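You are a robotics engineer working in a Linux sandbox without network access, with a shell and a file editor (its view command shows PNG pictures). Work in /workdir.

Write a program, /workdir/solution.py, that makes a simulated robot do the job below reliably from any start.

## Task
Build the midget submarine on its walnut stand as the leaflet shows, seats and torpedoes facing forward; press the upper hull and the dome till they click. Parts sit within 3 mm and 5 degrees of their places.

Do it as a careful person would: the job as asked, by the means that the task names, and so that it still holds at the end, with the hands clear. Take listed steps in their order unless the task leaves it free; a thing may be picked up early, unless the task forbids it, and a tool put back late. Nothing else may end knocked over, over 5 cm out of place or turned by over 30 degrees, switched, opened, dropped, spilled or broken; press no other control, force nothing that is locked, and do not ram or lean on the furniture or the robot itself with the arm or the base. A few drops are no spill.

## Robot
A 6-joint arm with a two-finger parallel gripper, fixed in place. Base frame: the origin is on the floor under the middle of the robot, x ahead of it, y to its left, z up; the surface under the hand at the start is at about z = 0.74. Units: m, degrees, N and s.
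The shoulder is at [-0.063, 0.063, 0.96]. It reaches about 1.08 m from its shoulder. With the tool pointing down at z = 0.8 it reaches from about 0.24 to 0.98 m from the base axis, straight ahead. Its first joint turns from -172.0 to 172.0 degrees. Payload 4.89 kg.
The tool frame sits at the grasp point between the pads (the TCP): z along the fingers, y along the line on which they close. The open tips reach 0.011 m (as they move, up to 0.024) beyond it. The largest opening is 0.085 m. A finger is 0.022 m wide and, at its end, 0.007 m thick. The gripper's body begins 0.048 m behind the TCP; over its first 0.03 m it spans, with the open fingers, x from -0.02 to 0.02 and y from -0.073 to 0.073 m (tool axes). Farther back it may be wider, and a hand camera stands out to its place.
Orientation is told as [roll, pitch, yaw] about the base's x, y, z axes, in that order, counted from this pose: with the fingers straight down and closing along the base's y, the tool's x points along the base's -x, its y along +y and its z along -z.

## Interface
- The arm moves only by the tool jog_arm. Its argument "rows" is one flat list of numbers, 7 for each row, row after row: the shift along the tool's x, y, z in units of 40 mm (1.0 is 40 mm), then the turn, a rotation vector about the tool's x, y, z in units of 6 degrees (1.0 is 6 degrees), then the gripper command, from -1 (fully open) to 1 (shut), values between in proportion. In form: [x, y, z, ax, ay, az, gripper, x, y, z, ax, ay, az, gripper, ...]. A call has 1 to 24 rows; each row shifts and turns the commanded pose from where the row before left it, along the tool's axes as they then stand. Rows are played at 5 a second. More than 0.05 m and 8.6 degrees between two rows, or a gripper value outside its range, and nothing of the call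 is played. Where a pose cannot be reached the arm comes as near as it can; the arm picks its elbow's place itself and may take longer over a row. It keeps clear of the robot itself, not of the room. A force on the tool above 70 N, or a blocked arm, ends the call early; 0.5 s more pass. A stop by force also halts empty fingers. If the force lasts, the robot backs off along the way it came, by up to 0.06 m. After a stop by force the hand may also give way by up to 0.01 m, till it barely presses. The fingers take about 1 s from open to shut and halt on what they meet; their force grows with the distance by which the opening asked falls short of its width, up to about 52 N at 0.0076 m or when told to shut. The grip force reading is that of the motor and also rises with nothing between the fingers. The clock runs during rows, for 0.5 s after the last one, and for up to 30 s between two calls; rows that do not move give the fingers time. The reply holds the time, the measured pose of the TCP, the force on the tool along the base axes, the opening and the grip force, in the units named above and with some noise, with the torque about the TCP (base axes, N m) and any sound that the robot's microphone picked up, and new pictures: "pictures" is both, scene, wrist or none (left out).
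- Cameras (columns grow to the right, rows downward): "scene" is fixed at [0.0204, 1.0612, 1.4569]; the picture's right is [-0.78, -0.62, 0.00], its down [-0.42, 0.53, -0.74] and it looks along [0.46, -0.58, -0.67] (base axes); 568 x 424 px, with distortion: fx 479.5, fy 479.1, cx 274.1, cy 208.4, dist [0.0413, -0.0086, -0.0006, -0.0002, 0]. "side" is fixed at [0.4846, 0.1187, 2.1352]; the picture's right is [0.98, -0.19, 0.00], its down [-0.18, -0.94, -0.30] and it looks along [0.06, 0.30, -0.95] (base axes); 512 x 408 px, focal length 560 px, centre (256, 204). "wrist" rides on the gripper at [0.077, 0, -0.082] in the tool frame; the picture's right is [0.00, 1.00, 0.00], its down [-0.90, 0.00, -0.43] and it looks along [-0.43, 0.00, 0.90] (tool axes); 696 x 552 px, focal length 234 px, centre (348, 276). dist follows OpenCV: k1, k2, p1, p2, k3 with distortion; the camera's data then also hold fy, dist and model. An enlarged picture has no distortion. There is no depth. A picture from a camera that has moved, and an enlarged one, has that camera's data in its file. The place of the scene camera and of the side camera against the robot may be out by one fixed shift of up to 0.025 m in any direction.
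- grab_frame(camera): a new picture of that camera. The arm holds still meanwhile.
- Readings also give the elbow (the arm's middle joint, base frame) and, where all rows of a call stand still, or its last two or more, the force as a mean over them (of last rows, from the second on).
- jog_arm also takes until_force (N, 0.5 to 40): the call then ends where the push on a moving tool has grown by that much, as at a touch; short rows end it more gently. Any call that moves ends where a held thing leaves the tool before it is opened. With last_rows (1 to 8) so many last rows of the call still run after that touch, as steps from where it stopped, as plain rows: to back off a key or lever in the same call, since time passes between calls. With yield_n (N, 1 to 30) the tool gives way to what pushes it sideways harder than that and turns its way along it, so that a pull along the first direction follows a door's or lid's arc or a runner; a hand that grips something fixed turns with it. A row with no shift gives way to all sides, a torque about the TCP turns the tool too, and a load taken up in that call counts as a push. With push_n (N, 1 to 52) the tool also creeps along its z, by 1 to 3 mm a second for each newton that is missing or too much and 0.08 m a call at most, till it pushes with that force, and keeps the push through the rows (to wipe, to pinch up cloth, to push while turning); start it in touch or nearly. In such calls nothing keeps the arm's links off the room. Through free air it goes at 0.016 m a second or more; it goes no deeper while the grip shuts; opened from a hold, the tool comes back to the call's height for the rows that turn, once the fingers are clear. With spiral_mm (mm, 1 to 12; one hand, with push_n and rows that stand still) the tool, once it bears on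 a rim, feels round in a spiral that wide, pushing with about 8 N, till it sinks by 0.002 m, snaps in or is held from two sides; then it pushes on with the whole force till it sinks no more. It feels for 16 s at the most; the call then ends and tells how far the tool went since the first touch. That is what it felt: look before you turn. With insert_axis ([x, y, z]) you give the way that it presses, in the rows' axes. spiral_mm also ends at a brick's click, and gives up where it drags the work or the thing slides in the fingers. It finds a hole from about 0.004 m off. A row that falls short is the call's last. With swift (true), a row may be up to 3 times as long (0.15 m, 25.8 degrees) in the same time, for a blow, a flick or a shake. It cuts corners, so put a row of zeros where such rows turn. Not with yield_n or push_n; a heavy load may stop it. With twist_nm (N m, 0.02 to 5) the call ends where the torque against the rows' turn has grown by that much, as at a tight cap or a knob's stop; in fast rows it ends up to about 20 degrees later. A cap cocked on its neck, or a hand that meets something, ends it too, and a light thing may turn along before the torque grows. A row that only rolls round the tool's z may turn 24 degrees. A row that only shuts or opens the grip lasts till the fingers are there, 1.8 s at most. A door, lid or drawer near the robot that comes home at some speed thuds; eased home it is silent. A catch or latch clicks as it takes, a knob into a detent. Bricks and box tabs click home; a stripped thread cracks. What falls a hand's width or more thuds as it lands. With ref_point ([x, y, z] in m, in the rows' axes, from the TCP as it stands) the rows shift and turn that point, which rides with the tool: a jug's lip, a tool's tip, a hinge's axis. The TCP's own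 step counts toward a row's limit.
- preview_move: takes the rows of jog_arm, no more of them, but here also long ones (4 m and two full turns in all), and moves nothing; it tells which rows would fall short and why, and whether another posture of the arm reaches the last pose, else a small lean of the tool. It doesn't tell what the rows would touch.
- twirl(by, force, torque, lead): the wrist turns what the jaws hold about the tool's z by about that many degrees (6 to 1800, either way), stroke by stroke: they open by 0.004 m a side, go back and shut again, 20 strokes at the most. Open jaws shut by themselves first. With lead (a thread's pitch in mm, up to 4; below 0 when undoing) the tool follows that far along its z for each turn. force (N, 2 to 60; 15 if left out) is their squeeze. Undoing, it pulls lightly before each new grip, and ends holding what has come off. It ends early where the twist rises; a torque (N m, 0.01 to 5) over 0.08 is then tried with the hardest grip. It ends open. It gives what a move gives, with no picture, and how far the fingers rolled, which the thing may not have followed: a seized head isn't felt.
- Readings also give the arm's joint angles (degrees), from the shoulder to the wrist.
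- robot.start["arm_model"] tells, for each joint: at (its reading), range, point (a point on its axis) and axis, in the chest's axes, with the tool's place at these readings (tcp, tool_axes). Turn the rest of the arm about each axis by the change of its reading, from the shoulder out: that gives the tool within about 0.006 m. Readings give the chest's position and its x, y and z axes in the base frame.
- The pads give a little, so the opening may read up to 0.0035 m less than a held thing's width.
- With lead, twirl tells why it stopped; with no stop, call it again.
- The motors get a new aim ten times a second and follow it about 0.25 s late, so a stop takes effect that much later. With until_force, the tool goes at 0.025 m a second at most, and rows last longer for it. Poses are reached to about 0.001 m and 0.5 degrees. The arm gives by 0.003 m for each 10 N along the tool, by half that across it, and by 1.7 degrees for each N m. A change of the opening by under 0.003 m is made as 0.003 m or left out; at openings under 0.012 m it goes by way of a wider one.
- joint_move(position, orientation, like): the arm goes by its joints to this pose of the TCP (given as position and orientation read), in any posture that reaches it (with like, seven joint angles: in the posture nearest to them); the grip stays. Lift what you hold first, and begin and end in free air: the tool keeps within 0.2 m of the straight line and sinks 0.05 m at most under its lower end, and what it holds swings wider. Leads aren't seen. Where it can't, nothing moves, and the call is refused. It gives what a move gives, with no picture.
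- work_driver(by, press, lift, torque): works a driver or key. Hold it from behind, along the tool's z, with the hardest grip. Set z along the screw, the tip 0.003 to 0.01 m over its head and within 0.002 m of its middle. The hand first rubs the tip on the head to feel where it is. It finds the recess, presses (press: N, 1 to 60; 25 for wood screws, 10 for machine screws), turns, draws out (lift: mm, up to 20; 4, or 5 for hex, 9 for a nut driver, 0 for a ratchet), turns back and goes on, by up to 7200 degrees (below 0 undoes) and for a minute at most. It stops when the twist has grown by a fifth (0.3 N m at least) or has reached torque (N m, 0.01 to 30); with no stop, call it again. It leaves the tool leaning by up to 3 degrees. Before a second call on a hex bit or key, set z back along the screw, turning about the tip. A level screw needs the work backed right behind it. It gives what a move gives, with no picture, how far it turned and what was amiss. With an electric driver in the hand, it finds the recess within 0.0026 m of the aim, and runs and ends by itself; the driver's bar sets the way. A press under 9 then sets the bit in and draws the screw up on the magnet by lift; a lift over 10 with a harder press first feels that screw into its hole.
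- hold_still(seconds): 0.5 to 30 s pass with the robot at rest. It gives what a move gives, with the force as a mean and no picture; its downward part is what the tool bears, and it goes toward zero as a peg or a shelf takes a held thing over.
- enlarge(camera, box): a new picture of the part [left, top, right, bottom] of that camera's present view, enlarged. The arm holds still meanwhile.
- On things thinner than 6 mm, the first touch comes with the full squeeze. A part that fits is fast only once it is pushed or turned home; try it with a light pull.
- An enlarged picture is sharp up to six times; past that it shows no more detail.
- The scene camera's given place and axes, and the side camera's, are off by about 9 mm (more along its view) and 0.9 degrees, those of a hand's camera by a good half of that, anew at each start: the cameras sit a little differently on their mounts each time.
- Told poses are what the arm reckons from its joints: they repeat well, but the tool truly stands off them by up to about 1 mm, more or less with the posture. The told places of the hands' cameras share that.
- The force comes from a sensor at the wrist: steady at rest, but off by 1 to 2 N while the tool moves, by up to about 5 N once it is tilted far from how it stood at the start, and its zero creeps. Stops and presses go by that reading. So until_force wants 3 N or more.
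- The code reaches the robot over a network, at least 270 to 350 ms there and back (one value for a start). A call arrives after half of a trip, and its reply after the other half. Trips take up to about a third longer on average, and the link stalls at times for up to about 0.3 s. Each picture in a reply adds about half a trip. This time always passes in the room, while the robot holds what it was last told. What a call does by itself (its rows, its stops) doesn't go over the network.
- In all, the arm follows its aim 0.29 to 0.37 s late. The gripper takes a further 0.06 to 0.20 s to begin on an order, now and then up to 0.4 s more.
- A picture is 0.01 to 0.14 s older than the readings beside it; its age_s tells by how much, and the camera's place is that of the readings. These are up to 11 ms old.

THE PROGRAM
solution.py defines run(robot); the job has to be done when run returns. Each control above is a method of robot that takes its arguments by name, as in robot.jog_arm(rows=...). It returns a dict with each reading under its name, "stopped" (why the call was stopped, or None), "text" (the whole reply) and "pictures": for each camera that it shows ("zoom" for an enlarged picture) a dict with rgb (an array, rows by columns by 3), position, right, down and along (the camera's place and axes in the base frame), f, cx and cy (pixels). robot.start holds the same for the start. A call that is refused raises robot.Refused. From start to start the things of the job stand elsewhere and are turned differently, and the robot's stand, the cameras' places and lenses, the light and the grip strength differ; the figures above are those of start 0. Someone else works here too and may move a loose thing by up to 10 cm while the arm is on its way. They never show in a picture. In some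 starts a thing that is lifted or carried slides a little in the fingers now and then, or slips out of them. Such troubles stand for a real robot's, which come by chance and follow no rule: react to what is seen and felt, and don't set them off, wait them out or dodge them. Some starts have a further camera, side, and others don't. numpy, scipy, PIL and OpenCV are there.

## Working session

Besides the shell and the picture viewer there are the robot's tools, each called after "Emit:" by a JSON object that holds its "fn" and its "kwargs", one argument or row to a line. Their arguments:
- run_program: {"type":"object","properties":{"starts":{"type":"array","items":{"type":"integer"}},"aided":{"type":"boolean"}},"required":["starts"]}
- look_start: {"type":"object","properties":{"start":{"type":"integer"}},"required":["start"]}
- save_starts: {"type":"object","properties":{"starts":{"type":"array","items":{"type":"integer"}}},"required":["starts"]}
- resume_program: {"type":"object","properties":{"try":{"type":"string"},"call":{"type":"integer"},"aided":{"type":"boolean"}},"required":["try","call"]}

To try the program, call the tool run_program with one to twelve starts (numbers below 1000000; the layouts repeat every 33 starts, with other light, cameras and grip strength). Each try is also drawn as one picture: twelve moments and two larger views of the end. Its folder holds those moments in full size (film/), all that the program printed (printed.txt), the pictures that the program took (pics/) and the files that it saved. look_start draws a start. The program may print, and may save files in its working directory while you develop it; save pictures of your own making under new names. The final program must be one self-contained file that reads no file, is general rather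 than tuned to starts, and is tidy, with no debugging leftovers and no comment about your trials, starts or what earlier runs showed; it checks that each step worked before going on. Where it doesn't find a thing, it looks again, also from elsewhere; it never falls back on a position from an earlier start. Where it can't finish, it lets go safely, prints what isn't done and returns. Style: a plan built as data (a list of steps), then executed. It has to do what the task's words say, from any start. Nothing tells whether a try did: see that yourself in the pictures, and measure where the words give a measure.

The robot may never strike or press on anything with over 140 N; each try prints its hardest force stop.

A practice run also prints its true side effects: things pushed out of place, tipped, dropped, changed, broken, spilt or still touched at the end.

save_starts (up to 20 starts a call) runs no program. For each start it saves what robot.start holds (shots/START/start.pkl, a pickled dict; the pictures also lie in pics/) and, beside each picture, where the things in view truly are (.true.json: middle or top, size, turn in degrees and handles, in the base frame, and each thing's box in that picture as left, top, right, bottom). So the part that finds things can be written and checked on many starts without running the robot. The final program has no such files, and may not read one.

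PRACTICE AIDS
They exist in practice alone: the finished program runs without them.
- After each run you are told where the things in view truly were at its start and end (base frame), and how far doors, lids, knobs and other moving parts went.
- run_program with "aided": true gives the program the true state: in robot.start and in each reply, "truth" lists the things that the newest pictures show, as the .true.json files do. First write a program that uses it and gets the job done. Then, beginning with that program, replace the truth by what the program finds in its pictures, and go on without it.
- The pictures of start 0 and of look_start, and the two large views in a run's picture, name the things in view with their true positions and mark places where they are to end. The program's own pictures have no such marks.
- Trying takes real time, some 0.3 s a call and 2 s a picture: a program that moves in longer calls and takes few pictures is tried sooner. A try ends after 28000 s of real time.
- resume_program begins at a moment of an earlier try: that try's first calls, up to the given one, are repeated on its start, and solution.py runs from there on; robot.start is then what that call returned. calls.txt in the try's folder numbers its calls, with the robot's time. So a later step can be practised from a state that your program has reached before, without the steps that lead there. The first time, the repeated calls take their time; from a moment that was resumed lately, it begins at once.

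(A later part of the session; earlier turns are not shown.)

```bash
cd /workdir; cat src/55_search.py src/58_ground.py src/60_plan.py src/65_world.py
```

```text
# ---------------------------------------------------------------- searching for things

COLOUR_STEPS = (np.sinh(np.linspace(-2.4, 2.4, 57)) / 5, np.sinh(np.linspace(-2.7, 2.1, 57)) / 5,
                np.linspace(-1.6, 1.1, 22))
SIGHTS = unit([(np.sqrt(1 - z * z) * np.cos(2.4 * k), np.sqrt(1 - z * z) * np.sin(2.4 * k), z)
               for k, z in enumerate(np.linspace(-0.99, 0.99, 90))])
QUARTER_TURNS = Rotation.create_group("O").as_matrix()


@lru_cache(maxsize=None)
def evidence_table():
    """For each paint and colour code, from -1 to 1, how much the colour speaks for the paint."""
    red, blue, light = (v.ravel() for v in np.meshgrid(*COLOUR_STEPS, indexing="ij"))
    likely = []
    for shade, lit in np.array(list(PAINTS.values())):
        level, *hue, red_spread, blue_spread = (np.interp(light, (shade[0], lit[0]), ends) for ends in zip(shade, lit))
        off = ((light - level) / 0.12) ** 2 + ((red - hue[0]) / red_spread) ** 2 + ((blue - hue[1]) / blue_spread) ** 2
        likely.append((1 + off / 6) ** -4.5 / (red_spread * blue_spread * (lit[0] - shade[0] + 0.3)))
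    likely = np.array(likely)
    usual = 0.5 * likely[0] + 0.2 * likely[1] + 0.3 * likely.mean(0) + 0.05
    return np.pad(np.tanh(0.5 * np.log(likely / usual)), ((0, 0), (0, 2))).astype(np.float32)


EXPLAINED, UNSEEN = np.prod([len(steps) for steps in COLOUR_STEPS]) + np.arange(2)


def silhouette(view, shape, pose):
    mask = np.zeros(view.rgb.shape[:2], np.uint8)
    for solid in shape.solids:
        points = carry(pose, solid.points)
        points = points[(points - view.eye) @ view.pose[:3, 2] > 12]
        if len(points):
            cv2.fillConvexPoly(mask, cv2.convexHull(np.round(view.project(points)).astype(np.int32)), 1)
    return mask


class Evidence:
    """The colour codes of a view, less those that the hand and known things account for."""

    def __init__(self, view, known=()):
        self.view = view
        codes = np.ravel_multi_index([np.searchsorted((steps[1:] + steps[:-1]) / 2, channel) for steps, channel
                                      in zip(COLOUR_STEPS, cv2.split(view.colours))], [len(s) for s in COLOUR_STEPS])
        self.codes = np.pad(codes.astype(np.int32), 1, constant_values=UNSEEN)
        for screen in view.screens:
            self.cover(*screen)
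        for thing in known:
            self.explain(thing)

    def explain(self, thing):
        if self.view.shows(self.view.project(thing.points), -100).any():
            codes = self.codes[1:-1, 1:-1]
            where = np.nonzero(cv2.dilate(silhouette(self.view, thing.kind.shape, thing.pose), np.ones((3, 3))))
            likely = thing.kind.likeness[codes[where]] > -0.9
            codes[where] = np.where(likely & (codes[where] != UNSEEN), EXPLAINED, codes[where])

    def without(self, things):
        other = copy.copy(self)
        other.codes = self.codes.copy()
        for thing in things:
            other.explain(thing)
        return other

    def cover(self, shape, pose):
        self.codes[1:-1, 1:-1][silhouette(self.view, shape, pose) > 0] = UNSEEN

    def at(self, pixels):
        pixels = np.clip(pixels + 1.5, 0, self.view.size + 1).astype(int)
        return self.codes[pixels[..., 1], pixels[..., 0]]


def ground_level(mat, points):
    """The height of the mat or of the table under each point."""
    on_mat = (np.abs(carry(inverse(mat), points)[..., :2]) < MAT[:2]).all(-1)
    return mat[2, 3] - MAT[2] * ~on_mat


class Kind:
    """A sort of thing: its shape, how it looks and rests, and the turns that leave it the same."""

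    def __init__(self, name, solids, grips=(), twins=(), axle=None):
        self.name, self.solids, self.axle, self.grips = name, solids, axle, grips
        self.twins = [np.eye(4), *twins]

    @cached_property
    def shape(self):
        return Shape(self.solids())

    @cached_property
    def outermost(self):
        return self.shape.corners[np.unique((SIGHTS @ self.shape.corners.T).argmax(1))]

    @cached_property
    def fine_skin(self):
        return self.shape.skin(2.5)

    @cached_property
    def coarse_skin(self):
        return self.shape.skin(8.0)

    @cached_property
    def likeness(self):
        return evidence_table()[[solid.paint for solid in self.shape.solids]].max(0)

    @cached_property
    def balance(self):
        """The centre of the shape's volume."""
        points = np.stack(np.meshgrid(*np.linspace(self.shape.low, self.shape.high, 22)[1:-1].T), -1).reshape(-1, 3)
        return points[self.shape.clearance(points, 1.0) < 0].mean(0)

    @cached_property
    def footings(self):
        """The directions in which it can rest on a plane, and by how many degrees it may tilt on each."""
        hull = Solid(self.shape.corners, "mat")
        found = []
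        for k, normal in enumerate(hull.normals):
            ends = hull.points[hull.edges[(hull.edges[:, 2:] == k).any(1), :2]] - self.balance
            height = ends[0, 0] @ normal
            outward = unit(np.cross(ends[:, 1] - ends[:, 0], normal))
            outward *= np.sign(np.sum(outward * (ends[:, 0] - ends.mean((0, 1))), 1))[:, None]
            found.append((normal, np.degrees(np.arctan2(np.sum(outward * ends[:, 0], 1).min(), height))))
        return [(normal, margin) for normal, margin in found if margin > 0]

    @cached_property
    def looks(self):
        """From each sight: points on the visible surface about the middle, their paints, and the area."""
        shape, found = self.shape, []
        for sight in SIGHTS:
            axes = swing(Z, sight)[:3, :3]
            eye = shape.middle + sight * (200 + 2 * shape.radius)
            flat = (shape.corners - shape.middle) @ axes[:, :2]
            hull = cv2.convexHull(flat.astype(np.float32))
            pitch = np.sqrt(cv2.contourArea(hull) / 400)
            grid = np.meshgrid(*[np.arange(low - pitch / 2, high + pitch, pitch) for low, high in zip(flat.min(0), flat.max(0))])
            grid = np.stack(grid, -1).reshape(-1, 2) @ axes[:, :2].T
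            rays = unit(shape.middle + grid + RANDOM.uniform(-0.3, 0.3, grid.shape) * pitch - eye)
            depth, paint, _ = shape.cast(eye, rays)
            hits = np.flatnonzero(paint >= 0)
            chosen = np.resize(RANDOM.permutation(hits), 300)
            found.append((eye + rays[chosen] * depth[chosen, None] - shape.middle, paint[chosen], len(hits) * pitch ** 2))
        return [np.array(column) for column in zip(*found)]

    def nearest_twin(self, pose, like):
        """The pose that looks the same as this one and is turned the least from another."""
        poses = [pose @ twin for twin in self.twins]
        if self.axle is not None:
            for k, twin in enumerate(poses):
                R = twin[:3, :3].T @ like[:3, :3]
                sine = self.axle @ (R - R.T)[(2, 0, 1), (1, 2, 0)]
                poses[k] = twin @ turn(self.axle, np.degrees(np.arctan2(sine, np.trace(R) - self.axle @ R @ self.axle)))
        return min(poses, key=lambda twin: apart(twin, like)[1])

    def same(self, A, B, distance, degrees):
        A, middle = self.nearest_twin(A, B), shift(self.shape.middle)
        return bool(np.all(np.less(apart(A @ middle, B @ middle), (distance, degrees))))


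def colour_scores(kind, turns, middles, evidence, count):
    """For many poses: the area whose colours speak for the kind, and the whole area seen."""
    points, paints, areas = kind.looks
    table, totals = evidence_table(), np.zeros((3, len(turns)))
    for item in evidence:
        view = item.view
        reach = kind.shape.radius * view.f / np.linalg.norm(middles - view.eye, axis=1)
        rows = np.flatnonzero(view.shows(view.project(middles), -reach[:, None] / 2))
        if len(rows):
            sight = (((view.eye - middles[rows])[:, None] @ turns[rows])[:, 0] @ SIGHTS.T).argmax(1)
            codes = item.at(view.project(points[sight, :count] @ turns[rows].transpose(0, 2, 1) + middles[rows, None]))
            seen = (codes != UNSEEN).mean(1)
            totals[:, rows] += table[paints[sight, :count], codes].mean(1) * areas[sight], seen * areas[sight], seen
    return totals[:2] / np.maximum(totals[2], min(len(evidence), 2.5))


def climb(kind, turns, middles, evidence, mat, schedule):
    """Improves poses by trial: the schedule gives the size of the steps and how many poses go on."""
    def rate(turns, middles, count):
        corners = (kind.outermost - kind.shape.middle) @ turns.transpose(0, 2, 1) + middles[:, None]
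        gaps = (corners[..., 2] - ground_level(mat, corners)).min(1)
        middles[:, 2] -= np.minimum(gaps, 0)
        area, whole = colour_scores(kind, turns, middles, evidence, count)
        return area - whole * 0.02 * np.clip(gaps, 0, 6)

    scores = rate(turns, middles, 50)
    for step, keep in schedule:
        order = np.argsort(-scores)[:20 * keep]
        rivals = np.linalg.norm(middles[order, None] - middles[order], axis=2) < 0.8 * kind.shape.radius
        order = order[np.tril(rivals, -1).sum(1) < 0.6 * keep][:keep]
        tries = 1 + 900 // keep
        size = RANDOM.normal(size=(len(order), tries, 6)) * RANDOM.uniform(0.2, 1, (len(order), tries, 1)) * step
        size[:, 0] = 0
        size[:, ::2, (2, 3, 4)] = 0
        size[..., 2] *= 0.6
        twists = Rotation.from_rotvec(size[..., 3:].reshape(-1, 3) * 1.5 / kind.shape.radius).as_matrix()
        turns = twists @ np.repeat(turns[order], tries, 0)
        middles = (middles[order, None] + size[..., :3]).reshape(-1, 3)
        scores = rate(turns, middles, int(np.clip(200 / step, 50, 300)))
        best = np.arange(len(order)) * tries + scores.reshape(-1, tries).argmax(1)
        turns, middles, scores = turns[best], middles[best], scores[best]
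    poses = []
    for k in np.argsort(-scores):
        pose = frame(turns[k], middles[k]) @ shift(-kind.shape.middle)
        if not any(kind.same(pose, other, 0.3 * kind.shape.radius, 25) for other in poses):
            poses.append(pose)
    return poses


def scatter(kind, evidence, mat, centre, extent, count):
    """Random resting poses where the kind's colours show, within the extent about a centre on the mat."""
    cells = np.stack(np.meshgrid(*[np.arange(c - e, c + e, 4.0) for c, e in zip(centre, extent)], [0]), -1)
    cells = carry(mat, cells.reshape(-1, 3))
    cells[:, 2] = ground_level(mat, cells) + min(12, np.ptp(kind.outermost[:, 2]) * 0.7)
    paints, shares = np.unique(kind.looks[1], return_counts=True)
    likeness = np.maximum(evidence_table()[paints[shares > 0.12 * shares.sum()]].max(0), 0)
    codes = np.array([item.at(item.view.project(cells)) for item in evidence])
    chance = (likeness[codes].sum(0) / np.maximum((codes != UNSEEN).sum(0), 2)) ** 3 + 1e-9
    spots = cells[RANDOM.choice(len(cells), count, p=chance / chance.sum())]
    downs, margins = map(np.array, zip(*kind.footings))
    rests = np.array([swing(down, -Z)[:3, :3] for down in (*downs, -Z)])
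    weights = np.r_[margins / margins.sum(), 0.6]
    yaws = Rotation.from_rotvec(np.outer(RANDOM.uniform(0, 2 * np.pi, count), Z)).as_matrix()
    turns = yaws @ rests[RANDOM.choice(len(rests), count, p=weights / weights.sum())]
    turns[:count // 6] = Rotation.random(count // 6, RANDOM).as_matrix()
    inside = kind.looks[0].reshape(-1, 3)
    middles = spots - 0.8 * (turns @ inside[RANDOM.integers(len(inside), size=count), :, None])[..., 0]
    corners = (kind.outermost - kind.shape.middle) @ turns.transpose(0, 2, 1) + middles[:, None]
    middles[:, 2] -= (corners[..., 2] - ground_level(mat, corners)).min(1)
    return turns, middles


Find = namedtuple("Find", "pose worth support match")


def best_views(kind, pose, evidence, count):
    """The evidence that shows the most of a thing."""
    def gain(item):
        seen = item.at(item.view.project(carry(pose, kind.outermost))) != UNSEEN
        return seen.mean() ** 2 * item.view.f / np.linalg.norm(carry(pose, kind.shape.middle) - item.view.eye)

    return sorted((item for item in evidence if gain(item) > 0), key=gain, reverse=True)[:count]


def judge(kind, guess, evidence, blockers, reaches=(3, 2, 1.2, 0.7)):
    """Fits a guess to the edges and rates it by edges and colours."""
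    evidence = best_views(kind, guess, evidence, 6 if kind.shape.radius > 60 else 4)
    if len(evidence) < 2:
        return Find(guess, -1.0, 0.0, -1.0)
    pose, support, length = fit(kind.shape, guess, [item.view for item in evidence], blockers, reaches)
    area, whole = colour_scores(kind, pose[None, :3, :3], carry(pose, [kind.shape.middle]), evidence, 300)[:, 0]
    match = area / max(whole, 1.0)
    return Find(pose, (support - 0.35) * np.sqrt(length / (8 * kind.shape.radius)) + 0.5 * match, support, match)


def search(kind, evidence, mat, blockers, centre=(0, 20), extent=(520, 280)):
    """The best pose for a thing of this kind in a region of the mat's plane."""
    scale = np.clip(kind.shape.radius / 20, 1, 3)
    schedule = [(6 * scale, 120), (4 * scale, 80), (3 * scale, 60), (2 * scale, 40), (2, 30), (1.5, 24), (1, 20)]
    guesses = climb(kind, *scatter(kind, evidence, mat, centre, extent, 4000), evidence, mat, schedule)
    best = max((judge(kind, guess, evidence, blockers) for guess in guesses[:6]), key=lambda find: find.worth)
    return disambiguate(kind, best, evidence, mat, blockers)


def disambiguate(kind, best, evidence, mat, blockers, thorough=False):
    """Tries the other ways round in which a thing would fill about the same room."""
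    size, middle = kind.shape.high - kind.shape.low, kind.shape.middle
    poses = []
    for R in QUARTER_TURNS:
        pose = best.pose @ about(middle, frame(R))
        if np.abs(np.log(np.abs(R) @ size / size)).max() < 0.4 and not any(kind.same(pose, p, 99, 10) for p in poses):
            poses.append(pose)
    evidence = best_views(kind, best.pose, evidence, 6)
    scale = np.clip(kind.shape.radius / 40, 1, 3)
    turns, middles = np.array([p[:3, :3] for p in poses]), np.array([carry(p, middle) for p in poses])
    guesses = climb(kind, turns, middles, evidence, mat, [(step * scale, 30) for step in (3, 2, 1.5, 1, 0.7)])
    guesses = guesses[:5] + poses[1:] * thorough
    return max([best] + [judge(kind, guess, evidence, blockers) for guess in guesses], key=lambda find: find.worth)


# ---------------------------------------------------------------- what else is on the table

def raised_points(views, mat):
    """Features that two views agree on and that stand above the table, off the mat."""
    sift, matcher, features = cv2.SIFT_create(500), cv2.BFMatcher(), []
    for view in views:
        keys, marks = sift.detectAndCompute(view.rgb, 1 - silhouette(view, *view.screens[0]))
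        if len(keys) > 10:
            features.append((view.eye, view.rays(np.array([key.pt for key in keys])), marks))
    found = [np.zeros((0, 3))]
    for (a, rays_a, marks_a), (b, rays_b, marks_b) in itertools.combinations(features, 2):
        if 100 < np.linalg.norm(a - b) < 320:
            pairs = [(m.queryIdx, m.trainIdx) for m, rival in matcher.knnMatch(marks_a, marks_b, 2)
                     if m.distance < 0.8 * rival.distance]
            i, j = np.array(pairs, int).reshape(-1, 2).T
            normal = np.cross(rays_a[i], rays_b[j])
            depth = np.sum(np.cross(b - a, rays_b[j]) * normal, 1) / (np.sum(normal ** 2, 1) + 1e-9)
            found.append((a + rays_a[i] * depth[:, None])[(np.abs(unit(normal) @ (b - a)) < 2) & (depth > 50)])
    points = carry(inverse(mat), np.concatenate(found))
    beyond = (np.abs(points[:, :2]) - MAT[:2]).max(1)
    return points[(beyond > 0) & (beyond < 300) & (points[:, 2] > 0) & (points[:, 2] < 250)]


def find_leaflet(views, mat):
    """The wedge under the leaning leaflet, in the mat's frame; None if there is no such card."""
    points, best = raised_points(views, mat), []
    for _ in range(300 if len(points) > 30 else 0):
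        a, b, c = points[RANDOM.choice(len(points), 3, replace=False)]
        normal = unit(np.cross(b - a, c - a))
        if 0.2 < abs(normal[2]) < 0.95:
            best = max(best, points[np.abs((points - a) @ normal) < 2.5], key=len)
    if len(best) < 30:
        return None
    normal = np.linalg.svd(best - best.mean(0), full_matrices=False)[2][2]
    normal *= np.sign(normal[2])
    side = unit(np.cross(Z, normal))
    slope = np.cross(normal, side)
    foot = best.mean(0) - slope * (best[:, 2].mean() + MAT[2]) / slope[2]
    ends = np.percentile((best - foot) @ side, (0.5, 99.5)) + (-35, 35)
    card = np.array([foot + side * end + slope * rise for end in ends for rise in (0, 340)])
    return Shape([Solid(np.r_[card, card * (1, 1, 0) - Z * (MAT[2] + 1)], "table")])


def paint_votes(evidence, points, paint):
    """In how many views each point has the colour of a paint."""
    return sum(evidence_table()[PAINT_INDEX[paint]][item.at(item.view.project(points))] > 0 for item in evidence)


def mat_cells(mat, pitch):
    return carry(mat, np.stack(np.meshgrid(*[np.arange(pitch / 2 - half, half, pitch) for half in MAT[:2]], [0]), -1)[:, :, 0])


def find_rests(evidence, mat):
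    """The wooden rests on the mat, each as a block over its foot."""
    def wooden(points):
        wood = paint_votes(evidence, points, "wood")
        return (wood >= 2) & (wood > 3 * paint_votes(evidence, points, "mat"))

    cells = mat_cells(mat, 2.0)
    feet = cv2.morphologyEx(wooden(cells + Z).astype(np.uint8), cv2.MORPH_OPEN, np.ones((2, 2)))
    count, labels = cv2.connectedComponents(cv2.dilate(feet, np.ones((5, 5))))
    rests = []
    for foot in (cells[(labels == k) & (feet > 0)] for k in range(1, count)):
        if len(foot) >= 8:
            height = 5 + 3 * sum(wooden(foot + Z * level).mean() > 0.25 for level in (5, 8, 11))
            rests.append(Shape([Solid((foot[:, None] + box(1, 1, (0, height))).reshape(-1, 3), "wood")]))
    return rests


# ---------------------------------------------------------------- the plan

Grip = namedtuple("Grip", "axis width patch cost")


def grip(axis, x, y, z, cost=0.0):
    """A grip across a box: the pads close along the axis, on the box's two faces."""
    corners = box(x, y, z)
    patch = np.stack(np.meshgrid(*np.linspace(corners.min(0), corners.max(0), 11).T), -1).reshape(-1, 3)
    return Grip(axis, np.ptp(corners @ axis), patch - np.outer((patch - patch.mean(0)) @ axis, axis), cost)


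def half_turn(axis, through=(0, 0, 0)):
    return about(through, turn(axis, 180))


STAND = Kind("stand", stand)
NAMEPLATE = Kind("nameplate", nameplate,
                 [grip(Y, 10, 2.04, (3, 22.5)), grip(X, 35, 1.5, (2.5, 22.5), 3), grip(Z, 10, 1, (0, 23.4), 3)],
                 [half_turn(Z)])
LOWER_HULL = Kind("lower hull", lower_hull, [grip(Y, (2, 22), 24, (-12, -3))])
UPPER_HULL = Kind("upper hull", upper_hull, [grip(Y, (-3, 17), 5, (27, 32.5)), grip(Y, (0, 20), 24, (3, 6), 3)])
MOTOR = Kind("motor", motor,
             [grip(X, 10.55, 6, (14, 25)), grip(Y, 7, 10.55, (18.55, 18.55), 0.5), grip(X, 11.6, 12, (1, 13)),
              grip(Y, 11, 12.6, (1, 13)), grip(Z, 8, 0, (0, 29.1), 1)], [half_turn(Z)])
ENGINE = Kind("engine", engine,
              [grip(Y, 12, 12.6, (1, 22)), grip(X, 17.6, 12, (1, 22), 0.2), grip(Z, 12, 5, (0, 27.4), 1)], [half_turn(Z)])
BATTERY = Kind("battery", battery,
               [grip(Y, 13, 12.6, (1, 24)), grip(X, 13.6, 12, (1, 24), 0.2), grip(Z, 13, 12, (0, 24.5), 1)], [half_turn(Z)])
SEAT = Kind("seat", seat,
            [grip(Y, (-9.5, 8.5), 10.55, (16, 21)), grip(Y, 10, 12.6, (1, 15.5)), grip(X, 10.55, 12, (1, 15.5), 0.2)])
BULKHEAD = Kind("bulkhead", bulkhead,
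                [grip(Y, 2, 19.5, (13, 18)), grip(X, 2.15, 12, (2, 28), 1), grip(Z, 1.5, 5, (0, 31.85), 2)], [half_turn(Z)])
FIN = Kind("tail fin", fin,
           [grip(Y, 12, 6.45, (1, 10.5)), grip(X, 14, 6, (1, 10.5), 0.5), grip(Y, (-13, 1), 1.86, (13, 27), 1.5),
            grip(Z, (-13, -4), 1.5, (0, 33.7), 3)])
CASING = Kind("bow casing", casing,
              [grip(Y, (-15, 7), 8.93, (1, 12)), grip(Z, (-15, 7), 8, (0, 12.6), 0.5), grip(X, 30.85, 1.9, (1, 12), 1)])
TOWER = Kind("conning tower", tower,
             [grip(Y, (-8, 16), 15, (1, 31)), grip(Z, 5, 5, (0, 38), 2), grip(X, (-40.4, 42), 3, (1, 31), 2)])
MAST = Kind("air mast", mast, [grip(Y, 0, 8, (36.3, 39.7)), grip(Y, 0, 4.92, (15, 33))], axle=Z)
PERISCOPE = Kind("periscope", periscope, [grip(Y, 0, 5.48, (16, 34))], axle=Z)
DOME = Kind("dome", dome, [grip(Y, 0, 10.9, (1, 9))], axle=Z)
PROPELLER = Kind("propeller", propeller, [grip(Y, 5.5, 14.9, 0), grip(X, 6, 9, 9, 1)], [half_turn(Z)], axle=X)
TORPEDO = Kind("torpedo", torpedo, [grip(Y, (-3, 17), 9.08, 0)], axle=X)

# The order in which things are looked for: the large and the plainly coloured first.
INVENTORY = (STAND, LOWER_HULL, UPPER_HULL, TORPEDO, TORPEDO, TOWER, BATTERY, BATTERY, MOTOR, ENGINE, SEAT, SEAT,
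             NAMEPLATE, PROPELLER, BULKHEAD, BULKHEAD, CASING, FIN, DOME, MAST, PERISCOPE)

# A part goes to its place in the carrier's frame, along a way, for the last so many millimetres in a guide.
# Some have to be rocked home about a point, and some are pressed at a point till they click. Those in the
# cradles are only laid in, since a push so far off the keel would heel the boat over.
Step = namedtuple("Step", "label kind carrier place depth way rock click push", defaults=(-Z, None, None, True))
PLAN = [
    Step("nameplate", NAMEPLATE, STAND, (0, -13.05, 19.3), 6.4),
    Step("lower hull", LOWER_HULL, STAND, (0, 40, 71.2), 8.6, rock=(10, 0, -25.5)),
    Step("motor", MOTOR, LOWER_HULL, (-71, 0, POCKET_FLOOR), 12),
    Step("engine", ENGINE, LOWER_HULL, (-38, 0, POCKET_FLOOR), 12),
    Step("aft battery", BATTERY, LOWER_HULL, (63, 0, POCKET_FLOOR), 12),
    Step("fore battery", BATTERY, LOWER_HULL, (94, 0, POCKET_FLOOR), 12),
    Step("aft seat", SEAT, LOWER_HULL, (2, 0, POCKET_FLOOR), 12),
    Step("fore seat", SEAT, LOWER_HULL, (27, 0, POCKET_FLOOR), 12),
    Step("aft bulkhead", BULKHEAD, LOWER_HULL, (-14.5, 0, POCKET_FLOOR), 12),
    Step("fore bulkhead", BULKHEAD, LOWER_HULL, (43.5, 0, POCKET_FLOOR), 12),
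    Step("upper hull", UPPER_HULL, LOWER_HULL, (0, 0, 0), 20, click=(12, 0, 33.8)),
    Step("tail fin", FIN, UPPER_HULL, (-135, 0, 18), 7),
    Step("bow casing", CASING, UPPER_HULL, (92.9, 0, 26.8), 7),
    Step("conning tower", TOWER, UPPER_HULL, (12, 0, 26.8), 7),
    Step("air mast", MAST, TOWER, (-28, 0, 17.95), 13.9),
    Step("periscope", PERISCOPE, TOWER, (28, 0, 17.95), 13.9),
    Step("dome", DOME, TOWER, (0, 0, 31.85), 6.2, click=(0, 0, 20.85)),
    Step("propeller", PROPELLER, LOWER_HULL, (-171, 0, -2.1), 15, way=X),
    Step("port torpedo", TORPEDO, LOWER_HULL, (10, CRADLE_Y, -15.3), 10, push=False),
    Step("starboard torpedo", TORPEDO, LOWER_HULL, (10, -CRADLE_Y, -15.3), 10, push=False),
]


# ---------------------------------------------------------------- the bench as it is known

class Thing:
    """A thing on the bench; the parts that are mounted on it move along with it."""

    def __init__(self, kind, pose, worth=0.0):
        self.kind, self.pose, self.worth = kind, pose, worth
        self.riders, self.carrier = [], None

    @property
    def root(self):
        return self.carrier.root if self.carrier else self

    @property
    def family(self):
        return [self] + [thing for rider in self.riders for thing in rider.family]

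    @property
    def whole(self):
        """The thing and all that is mounted on it, as one kind of thing."""
        parts = [(thing.kind.shape, inverse(self.pose) @ thing.pose) for thing in self.family]
        return Kind(self.kind.name, lambda: [solid.moved(pose) for shape, pose in parts for solid in shape.solids])

    @property
    def points(self):
        return carry(self.pose, self.kind.outermost)

    @property
    def middle(self):
        return carry(self.pose, self.kind.shape.middle)

    def move(self, pose):
        pose = frame(spin(spin_vector(pose)), pose[:3, 3])
        for rider in self.riders:
            rider.move(pose @ inverse(self.pose) @ rider.pose)
        self.pose = pose


class Bench:
    """The mat, the things, and the rests and the leaflet that are to be left alone."""

    def __init__(self, mat):
        self.mat, self.things, self.fixtures, self.leaflet = mat, [], [], None
        self.add_fixture(Shape([Solid(box(*MAT[:2], (-MAT[2], 0)), "mat")]), mat)

    def add_fixture(self, shape, pose):
        self.fixtures.append(Thing(Kind("fixture", lambda: shape.solids), pose))

    def rest_at(self, point):
        return next((rest for rest in self.fixtures[1:] if rest.kind.shape.clearance(carry(inverse(rest.pose), [point]))[0] < 3), None)

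    def one(self, kind):
        return next((thing for thing in self.things if thing.kind is kind), None)

    def others(self, *left_out):
        return [thing for thing in self.things + self.fixtures[1:] if thing not in left_out]

    def blockers(self, *left_out):
        return [(thing.kind.shape, thing.pose) for thing in self.others(*left_out)]

    def top(self):
        return max(thing.points[:, 2].max() for thing in self.things)

    def small_parts(self, level):
        """Points on the small things, above a level."""
        points = np.concatenate([carry(thing.pose, thing.kind.coarse_skin) for thing in self.things
                                 if thing.kind.shape.radius < 45] + [np.zeros((0, 3))])
        return points[points[:, 2] > level]

    def obstacles(self, centre, *left_out):
        """Points on everything round a centre, close together where it is near."""
        rim = self.fixtures[0].kind.shape.lines[:2]
        points = [carry(self.mat, np.linspace(*rim, 300).reshape(-1, 3))]
        for thing in self.others(*left_out):
            near = thing.kind.shape.clearance(carry(inverse(thing.pose), [centre]), 70)[0] < 70
            fine = carry(thing.pose, thing.kind.fine_skin if near else np.zeros((0, 3)))
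            points += [fine[np.linalg.norm(fine - centre, axis=1) < 70], carry(thing.pose, thing.kind.coarse_skin)]
        points = np.concatenate(points)
        distance = np.linalg.norm(points - centre, axis=1)
        return points[(distance < 330) & (points[:, 2] > centre[2] - 60 + 0.3 * distance)]

    def clearance(self, points, limit, *left_out):
        """How far each point is from the nearest thing or from the ground, up to the limit."""
        flat = points.reshape(-1, 3)
        gaps = np.minimum(flat[:, 2] - ground_level(self.mat, flat), limit)
        for thing in self.others(*left_out):
            corners = thing.points
            rows = np.flatnonzero(flat[:, 2] < corners[:, 2].max() + limit)
            rows = rows[((flat[rows] > corners.min(0) - limit) & (flat[rows] < corners.max(0) + limit)).all(1)]
            gaps[rows] = np.minimum(gaps[rows], thing.kind.shape.clearance(carry(inverse(thing.pose), flat[rows]), limit))
        return gaps.reshape(points.shape[:-1])
```

```bash
cd /workdir; cat src/70_holds.py src/75_pilot.py
```

```text
# ---------------------------------------------------------------- choosing how to hold a part

FRONT_CELL, FRONT_CORNER = 0.5, np.array([-70.0, 0.0])
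LEAST_BITE = 1.8
CORNER = 9.3  # how far off their middle the pads take a part that only their corners can get at
REGRASP_COST = 5.0


@lru_cache(maxsize=None)
def hand_front(opening, margin):
    """Over the tool's x and |y|: how far along its z the hand reaches, kept clear by a margin."""
    x, y = np.meshgrid(np.arange(380), np.arange(180), indexing="ij")
    cells = (np.stack([x, y], -1) + 0.5) * FRONT_CELL + FRONT_CORNER
    front = np.full(x.shape, -1e4, np.float32)
    for solid in gripper(opening).solids:
        under = ((cells >= solid.low[:2]) & (cells <= solid.high[:2])).all(-1)
        lift = np.where(np.abs(solid.normals[:, 2]) < 1e-6, 1e-6, solid.normals[:, 2])
        levels = -(cells[under] @ solid.normals[:, :2].T + solid.offsets) / lift
        top, bottom = levels[:, lift > 0].min(1), levels[:, lift < 0].max(1)
        front[under] = np.maximum(front[under], np.where(top >= bottom, top, -1e4))
    if not margin:
        return front

    def widened(front, by):
        return cv2.dilate(front, np.ones((2 * round(by / FRONT_CELL) + 1,) * 2)) + 0.7 * by

    return np.maximum(widened(front, margin), widened(np.where(front < -45, front, -1e4), 4 * margin))


def advance(tools, points, front):
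    """How far each tool may go along its z before the hand meets a point."""
    room = np.full(len(tools), 99.0)
    for first in range(0, len(tools) if len(points) else 0, 100):
        some = tools[first:first + 100].astype(np.float32)
        local = (points.astype(np.float32) - some[:, None, :3, 3]) @ some[:, :3, :3]
        i = np.clip((local[..., 0] - FRONT_CORNER[0]) / FRONT_CELL, 0, front.shape[0] - 1).astype(int)
        j = np.minimum(np.abs(local[..., 1]) / FRONT_CELL, front.shape[1] - 1).astype(int)
        room[first:first + 100] = (local[..., 2] - front[i, j]).min(1)
    return room


def along_z(tools, distances):
    tools = tools.copy()
    tools[..., :3, 3] += tools[..., :3, 2] * np.asarray(distances)[..., None]
    return tools


# The tool's frames about a part, with the span by which the TCP may go on from each: from the least
# that still bites to the most that is of use.
Holds = namedtuple("Holds", "frames width least most cost")


@lru_cache(maxsize=None)
def holds_of(kind):
    rows = []
    for axis, width, patch, cost in kind.grips:
        centre, tip = patch.mean(0), tip_depth(width)
        corner_cost = 0.3 if kind.axle is None else 2.0
        wider = kind.fine_skin[np.abs((kind.fine_skin - centre) @ axis) > width / 2 + 0.7]
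        start = frame(np.array([np.cross(axis, np.roll(axis, 1)), axis, np.roll(axis, 1)]).T, centre)
        for degrees, flip, aside in itertools.product(range(0, 360, 15), (0, 180), (0, -CORNER, CORNER)):
            tool = start @ turn(Y, degrees) @ turn(Z, flip) @ shift(aside, 0, 0)
            local = carry(inverse(tool), patch)
            first, last = np.percentile(local[np.abs(local[:, 0]) < 10.5, 2], (10, 100))
            most = min(np.clip(last + 1, first + 7, first + 18) - tip,
                       advance(tool[None], wider, hand_front(round(width), 0))[0] - 0.6,
                       advance(tool[None], kind.fine_skin, hand_front(min(round(width + 2.5), 85), 0))[0] - 0.6)
            if most >= first + LEAST_BITE - tip:
                rows.append((tool, width, first + LEAST_BITE - tip, most, cost + bool(aside) * corner_cost))
    return Holds(*map(np.array, zip(*rows)))


Rating = namedtuple("Rating", "cost depth opening")


def rate_holds(bench, linkage, thing, holds, poses, jaws, way=-Z):
    """For each pose of a part and each hold: the cost, the depth and the opening of the free hand.

    The part comes or leaves along the way.
    """
    tools = poses[:, None] @ holds.frames
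    rating = Rating(*np.full((3, *tools.shape[:2]), np.inf))
    tilt = np.degrees(np.arccos(np.clip(-tools[..., 2, 2], -1, 1)))
    i, h = np.nonzero(tilt < 80)
    tools, tilt = tools[i, h], tilt[i, h]
    deepest = along_z(tools, holds.most[h])
    _, slack, housings = linkage.solve(deepest)
    possible = (linkage.reaches(deepest, 2) & linkage.reaches(along_z(tools, holds.least[h] - jaws.retreat), 2)
                & linkage.reaches(shift(-30 * way) @ deepest, 2))
    possible[possible] = bench.clearance(housings[possible], 80, thing).min(1, initial=80) > 72
    camera_ahead = np.maximum(tools[:, :2, 0] @ way[:2], 0)
    base = holds.cost[h] + (tilt / 32) ** 2 + (tilt / 62) ** 8 + np.exp(-np.maximum(slack, 0) / 8) + 1.5 * camera_ahead
    points = bench.obstacles(carry(poses[0], thing.kind.shape.middle), thing)
    for width in np.unique(holds.width):
        rows = np.flatnonzero(possible & (holds.width[h] == width))
        shut = np.minimum.reduce([advance(shift(-back * way) @ tools[rows], points, hand_front(round(width), 1))
                                  for back in (0, 10)] + [holds.most[h[rows]]])
        for gap, extra in jaws.gaps if len(rows) else ():
            opening = min(round(width + 2 * gap), FULL_OPENING)
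            depth = np.minimum(shut, advance(tools[rows], points, hand_front(opening, 1)))
            corners = np.r_[gripper(opening).corners, gripper(round(width)).corners]
            placed = corners @ tools[rows, :3, :3].transpose(0, 2, 1) + deepest[rows, None, :3, 3]
            above = placed[..., 2] - ground_level(bench.mat, placed) - np.where(corners[:, 2] < -45, 6, 0.7)
            depth = np.minimum(depth, holds.most[h[rows]] - above.min(1) / tools[rows, 2, 2])
            spare = depth - holds.least[h[rows]]
            cost = np.where(spare >= 0, base[rows] + extra + (np.maximum(5 - spare, 0) / 4) ** 2, np.inf)
            better = cost < rating.cost[i[rows], h[rows]]
            for column, values in zip(rating, (cost, depth, np.full(len(rows), opening))):
                column[i[rows[better]], h[rows[better]]] = values[better]
    return rating


# What the free jaws need: a choice of (room on each side of the part, cost), and a run back along the fingers.
Jaws = namedtuple("Jaws", "gaps retreat")
PICK = Jaws(((5, 0), (2.5, 0.5), (1.3, 2)), 30)
PICK_ANEW = Jaws(PICK.gaps[:2], 30)
RELEASE = Jaws(((3, 0), (1.8, 0.3)), 12)
BERTH = box((-200, 180), (-25, 105), 0)
LEANS = [carry(turn(axis, degrees), -Z) for axis in (X, Y) for degrees in (30, 45, 60, 75, 90)]

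# One carry of a part: where it is taken to be, the hold, where it goes, and the openings before and after.
Carry = namedtuple("Carry", "source hold width goal opening release final cost")


def variants(kind, pose, degrees=10):
    """Poses that differ only by a turn about the part's axle, one of them with its y level."""
    if kind.axle is None:
        return [pose]
    R, across = pose[:3, :3], np.cross(kind.axle, Y)
    if abs(R[2] @ kind.axle) < 0.99:
        pose = pose @ turn(kind.axle, np.degrees(np.arctan2(-R[2] @ Y, R[2] @ across)))
    return [pose @ turn(kind.axle, roll) for roll in np.arange(0, 360, degrees)]


def steady_downs(kind):
    return [down for down, margin in sorted(kind.footings, key=lambda footing: -footing[1])[:6] if margin > 14]


def lay_bys(bench, thing, downs):
    """For a few free spots on the mat, the poses in which a part would lie there with these sides down."""
    kind, pitch = thing.kind, 4.0
    cells = mat_cells(bench.mat, pitch)

    def cell_of(points):
        index = (carry(inverse(bench.mat), points)[..., :2] + MAT[:2]) / pitch
        return tuple(np.clip(index[..., k], 0, cells.shape[1 - k] - 1).astype(int) for k in (1, 0))

    free = np.pad(np.ones(np.subtract(cells.shape[:2], 2), np.uint8), 1)
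    taken = [other.points for other in bench.others(thing)]
    for points in taken + [carry(stand.pose, BERTH) for stand in bench.things if stand.kind is STAND]:
        cv2.fillConvexPoly(free, cv2.convexHull(np.int32(cell_of(points)[::-1]).T), 0)
    room = pitch * cv2.distanceTransform(free, cv2.DIST_L2, 5)
    worth = np.minimum(room, 70) - np.abs(np.linalg.norm(cells[..., :2], axis=2) - 700) / 12
    found = []
    for _ in range(3):
        spot = cells[np.unravel_index(worth.argmax(), worth.shape)]
        worth[np.linalg.norm(cells - spot, axis=2) < 110] = -np.inf
        poses = [shift(spot + Z * ((kind.outermost - kind.shape.middle) @ down).max()) @ turn(Z, yaw)
                 @ swing(down, -Z) @ shift(-kind.shape.middle) for down in downs for yaw in range(0, 360, 15)]
        if poses := [pose for pose in poses if room[cell_of(carry(pose, kind.coarse_skin))].min() > 8]:
            found.append(np.array(poses))
    return found


def plan_carry(bench, linkage, thing, goals, way, whim=0.0):
    """The first carry of the cheapest way to one of the goals.

    Where the hand cannot turn the part far enough in one go, it is laid on the mat and taken anew;
    failing that, it is set down aslant so that it falls over to a better side. The whim adds chance
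    to the costs of the holds, so that one that has failed is not chosen again and again.
    """
    def rate(poses, *how):
        return rate_holds(bench, linkage, thing, holds, poses, *how)

    def cheapest(option):
        return (take.cost.min(0) + option[0].min(0)).min()

    kind, holds = thing.kind, holds_of(thing.kind)
    holds = holds._replace(cost=holds.cost + whim * np.sin(holds.frames[:, :3, 1:3].reshape(-1, 6) @ RANDOM.normal(size=6) * 2) ** 2)
    sources = np.array(variants(kind, thing.pose))
    take, put = rate(sources, PICK), rate(goals, RELEASE, way)
    options = [(put.cost, put, goals, True)]
    if cheapest(options[0]) > REGRASP_COST + 1:
        stages = [(rate(poses, PICK_ANEW), poses) for poses in lay_bys(bench, thing, steady_downs(kind))]
        onward = put.cost.min(0)
        for _ in range(3):
            costs = [rating.cost + REGRASP_COST + (rating.cost + onward).min(1, keepdims=True) for rating, _ in stages]
            onward = np.min([onward] + [cost.min(0) for cost in costs], axis=0)
        options += [(cost, *stage, False) for cost, stage in zip(costs, stages)]
    if min(map(cheapest, options)) == np.inf:
        for poses in lay_bys(bench, thing, LEANS):
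            rating = rate(poses, PICK_ANEW)
            options.append((rating.cost + 8 * np.arccos(poses[:, 2, 2:3]), rating, poses, False))
    cost, put, goals, final = min(options, key=cheapest)
    turned = np.arccos(np.clip((np.einsum("aij,bij->ab", sources[:, :3, :3], goals[:, :3, :3]) - 1) / 2, -1, 1))
    facing = (sources[:, None] @ holds.frames)[..., :3, 0] @ bench.mat[:3, 1]
    total = (take.cost + 0.15 * facing)[:, None] + cost + 0.1 * turned[..., None]
    s, g, h = np.unravel_index(total.argmin(), total.shape)
    if total[s, g, h] == np.inf:
        raise Trouble("there is no way to hold it")
    hold = along_z(holds.frames[h], min(take.depth[s, h], put.depth[g, h]))
    return Carry(sources[s], hold, holds.width[h], goals[g], take.opening[s, h], put.opening[g, h], final, total[s, g, h])


# ---------------------------------------------------------------- moving about the bench

AIR = 22.0
LEAST_CRUISE = 50.0


@lru_cache(maxsize=None)
def hand_skin(opening):
    return gripper(opening).skin(14.0)


class Pilot:
    """Finds ways through the air for the hand and for the load that it holds."""

    def __init__(self, arm, bench):
        self.arm, self.bench = arm, bench

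    def opening(self):
        return round(max(self.arm.opening, self.arm.asked) / 2) * 2

    def points(self, poses, opening=None):
        arm, points = self.arm, hand_skin(opening or self.opening())
        if arm.load:
            points = np.r_[points, carry(inverse(arm.hold), arm.load.kind.coarse_skin)]
        return points @ poses[:, :3, :3].transpose(0, 2, 1) + poses[:, None, :3, 3]

    def gaps(self, poses, limit=AIR, opening=None):
        """For each pose of the tool, the least room round the hand, the load and the arm."""
        points, housings = self.points(poses, opening), self.arm.linkage.solve(poses)[2]
        small = (self.bench.small_parts(points[..., 2].min() - limit) - poses[:, None, :3, 3]) @ poses[:, :3, :3]
        pokes = gripper(opening or self.opening()).clearance(small.reshape(-1, 3), limit).reshape(small.shape[:2])
        return np.min([self.bench.clearance(points, limit).min(1), pokes.min(1, initial=limit),
                       self.bench.clearance(housings, limit + 52).min(1) - 52], axis=0)

    def raised(self, pose, level):
        """The pose lifted till nothing hangs below a level, and drawn in till the arm reaches it."""
        pose = shift(0, 0, max(level - self.points(pose[None])[..., 2].min(), 0)) @ pose
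        inward = -unit(pose[:3, 3] * (1, 1, 0))
        options = np.array([shift(inward * distance) @ pose for distance in range(0, 400, 4)])
        return options[self.arm.linkage.reaches(options, 2).argmax()]

    def path_gaps(self, *goals, step=12):
        """The room along a path; there is none where the arm does not reach."""
        poses = np.array([goals[0]] + [pose for A, B in zip(goals, goals[1:]) for pose in self.arm.line(A, B, step)])
        here = np.linalg.norm((poses - self.arm.pose)[:, :3, 3], axis=1) < 20
        return np.where(self.arm.linkage.reaches(poses, 0.5) | here, self.gaps(poses), -99)

    def way_out(self, pose):
        """A pose near this one from which the hand can rise freely: another one only under an overhang."""
        def tightness(out):
            gaps = self.path_gaps(pose, out, self.raised(out, self.bench.mat[2, 3] + 130), step=7)
            return gaps.min() < room - 1.5, np.sum(np.maximum(8 - gaps, 0) ** 2) + apart(pose, out)[0] / 8

        room = min(self.gaps(pose[None])[0], 8)
        if not tightness(pose)[0]:
            return pose
        sides = [-pose[:3, 2]] + [carry(turn(Z, yaw), X) for yaw in range(0, 360, 45)]
        return min([pose] + [shift(side * distance) @ pose for distance in (20, 45, 80) for side in sides], key=tightness)

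    def ascent(self, pose, level):
        """Poses on the way from this one up to a level: straight up, as far as the arm's reach allows."""
        top = self.raised(pose, level)
        if np.allclose(top[:2], pose[:2]):
            return [pose, top]
        return [pose] + [self.raised(pose, height) for height in np.linspace(level - (top - pose)[2, 3], level, 6)[1:]]

    def travel(self, goal):
        """Goes up, across and down again, no higher than need be."""
        start, paths = self.arm.pose, []
        leave, enter = self.way_out(start), self.way_out(goal)
        room = np.minimum(self.gaps(np.array([start, goal])), 8) - 3
        for level in self.bench.mat[2, 3] + np.arange(LEAST_CRUISE, 420, 25):
            up, down = self.ascent(leave, level), self.ascent(enter, level)[::-1]
            margin = self.path_gaps(up[-1], down[0]).min() - AIR + 1
            if margin > -10:
                margin = min(margin / 3, self.path_gaps(start, *up).min() - room[0], self.path_gaps(*down, goal).min() - room[1])
            paths.append((margin, up + down))
            if margin >= 0:
                break
        margin, path = max(paths, key=lambda path: path[0])
        if margin < -3:
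            raise Trouble("there is no clear way there")
        self.arm.move(*path, goal)

    def open_hand(self):
        """Opens the empty hand wide, after raising it to where there is room for that."""
        arm = self.arm
        if not arm.load and arm.asked < FULL_OPENING:
            poses = np.array([self.raised(arm.pose, self.bench.mat[2, 3] + height) for height in range(0, 300, 20)])
            room = np.min([self.gaps(poses, 15, opening) for opening in (50, 84)], axis=0)
            if apart(pose := poses[room.argmax()], arm.pose)[0] > 1:
                self.travel(pose)
            arm.asked = FULL_OPENING
```

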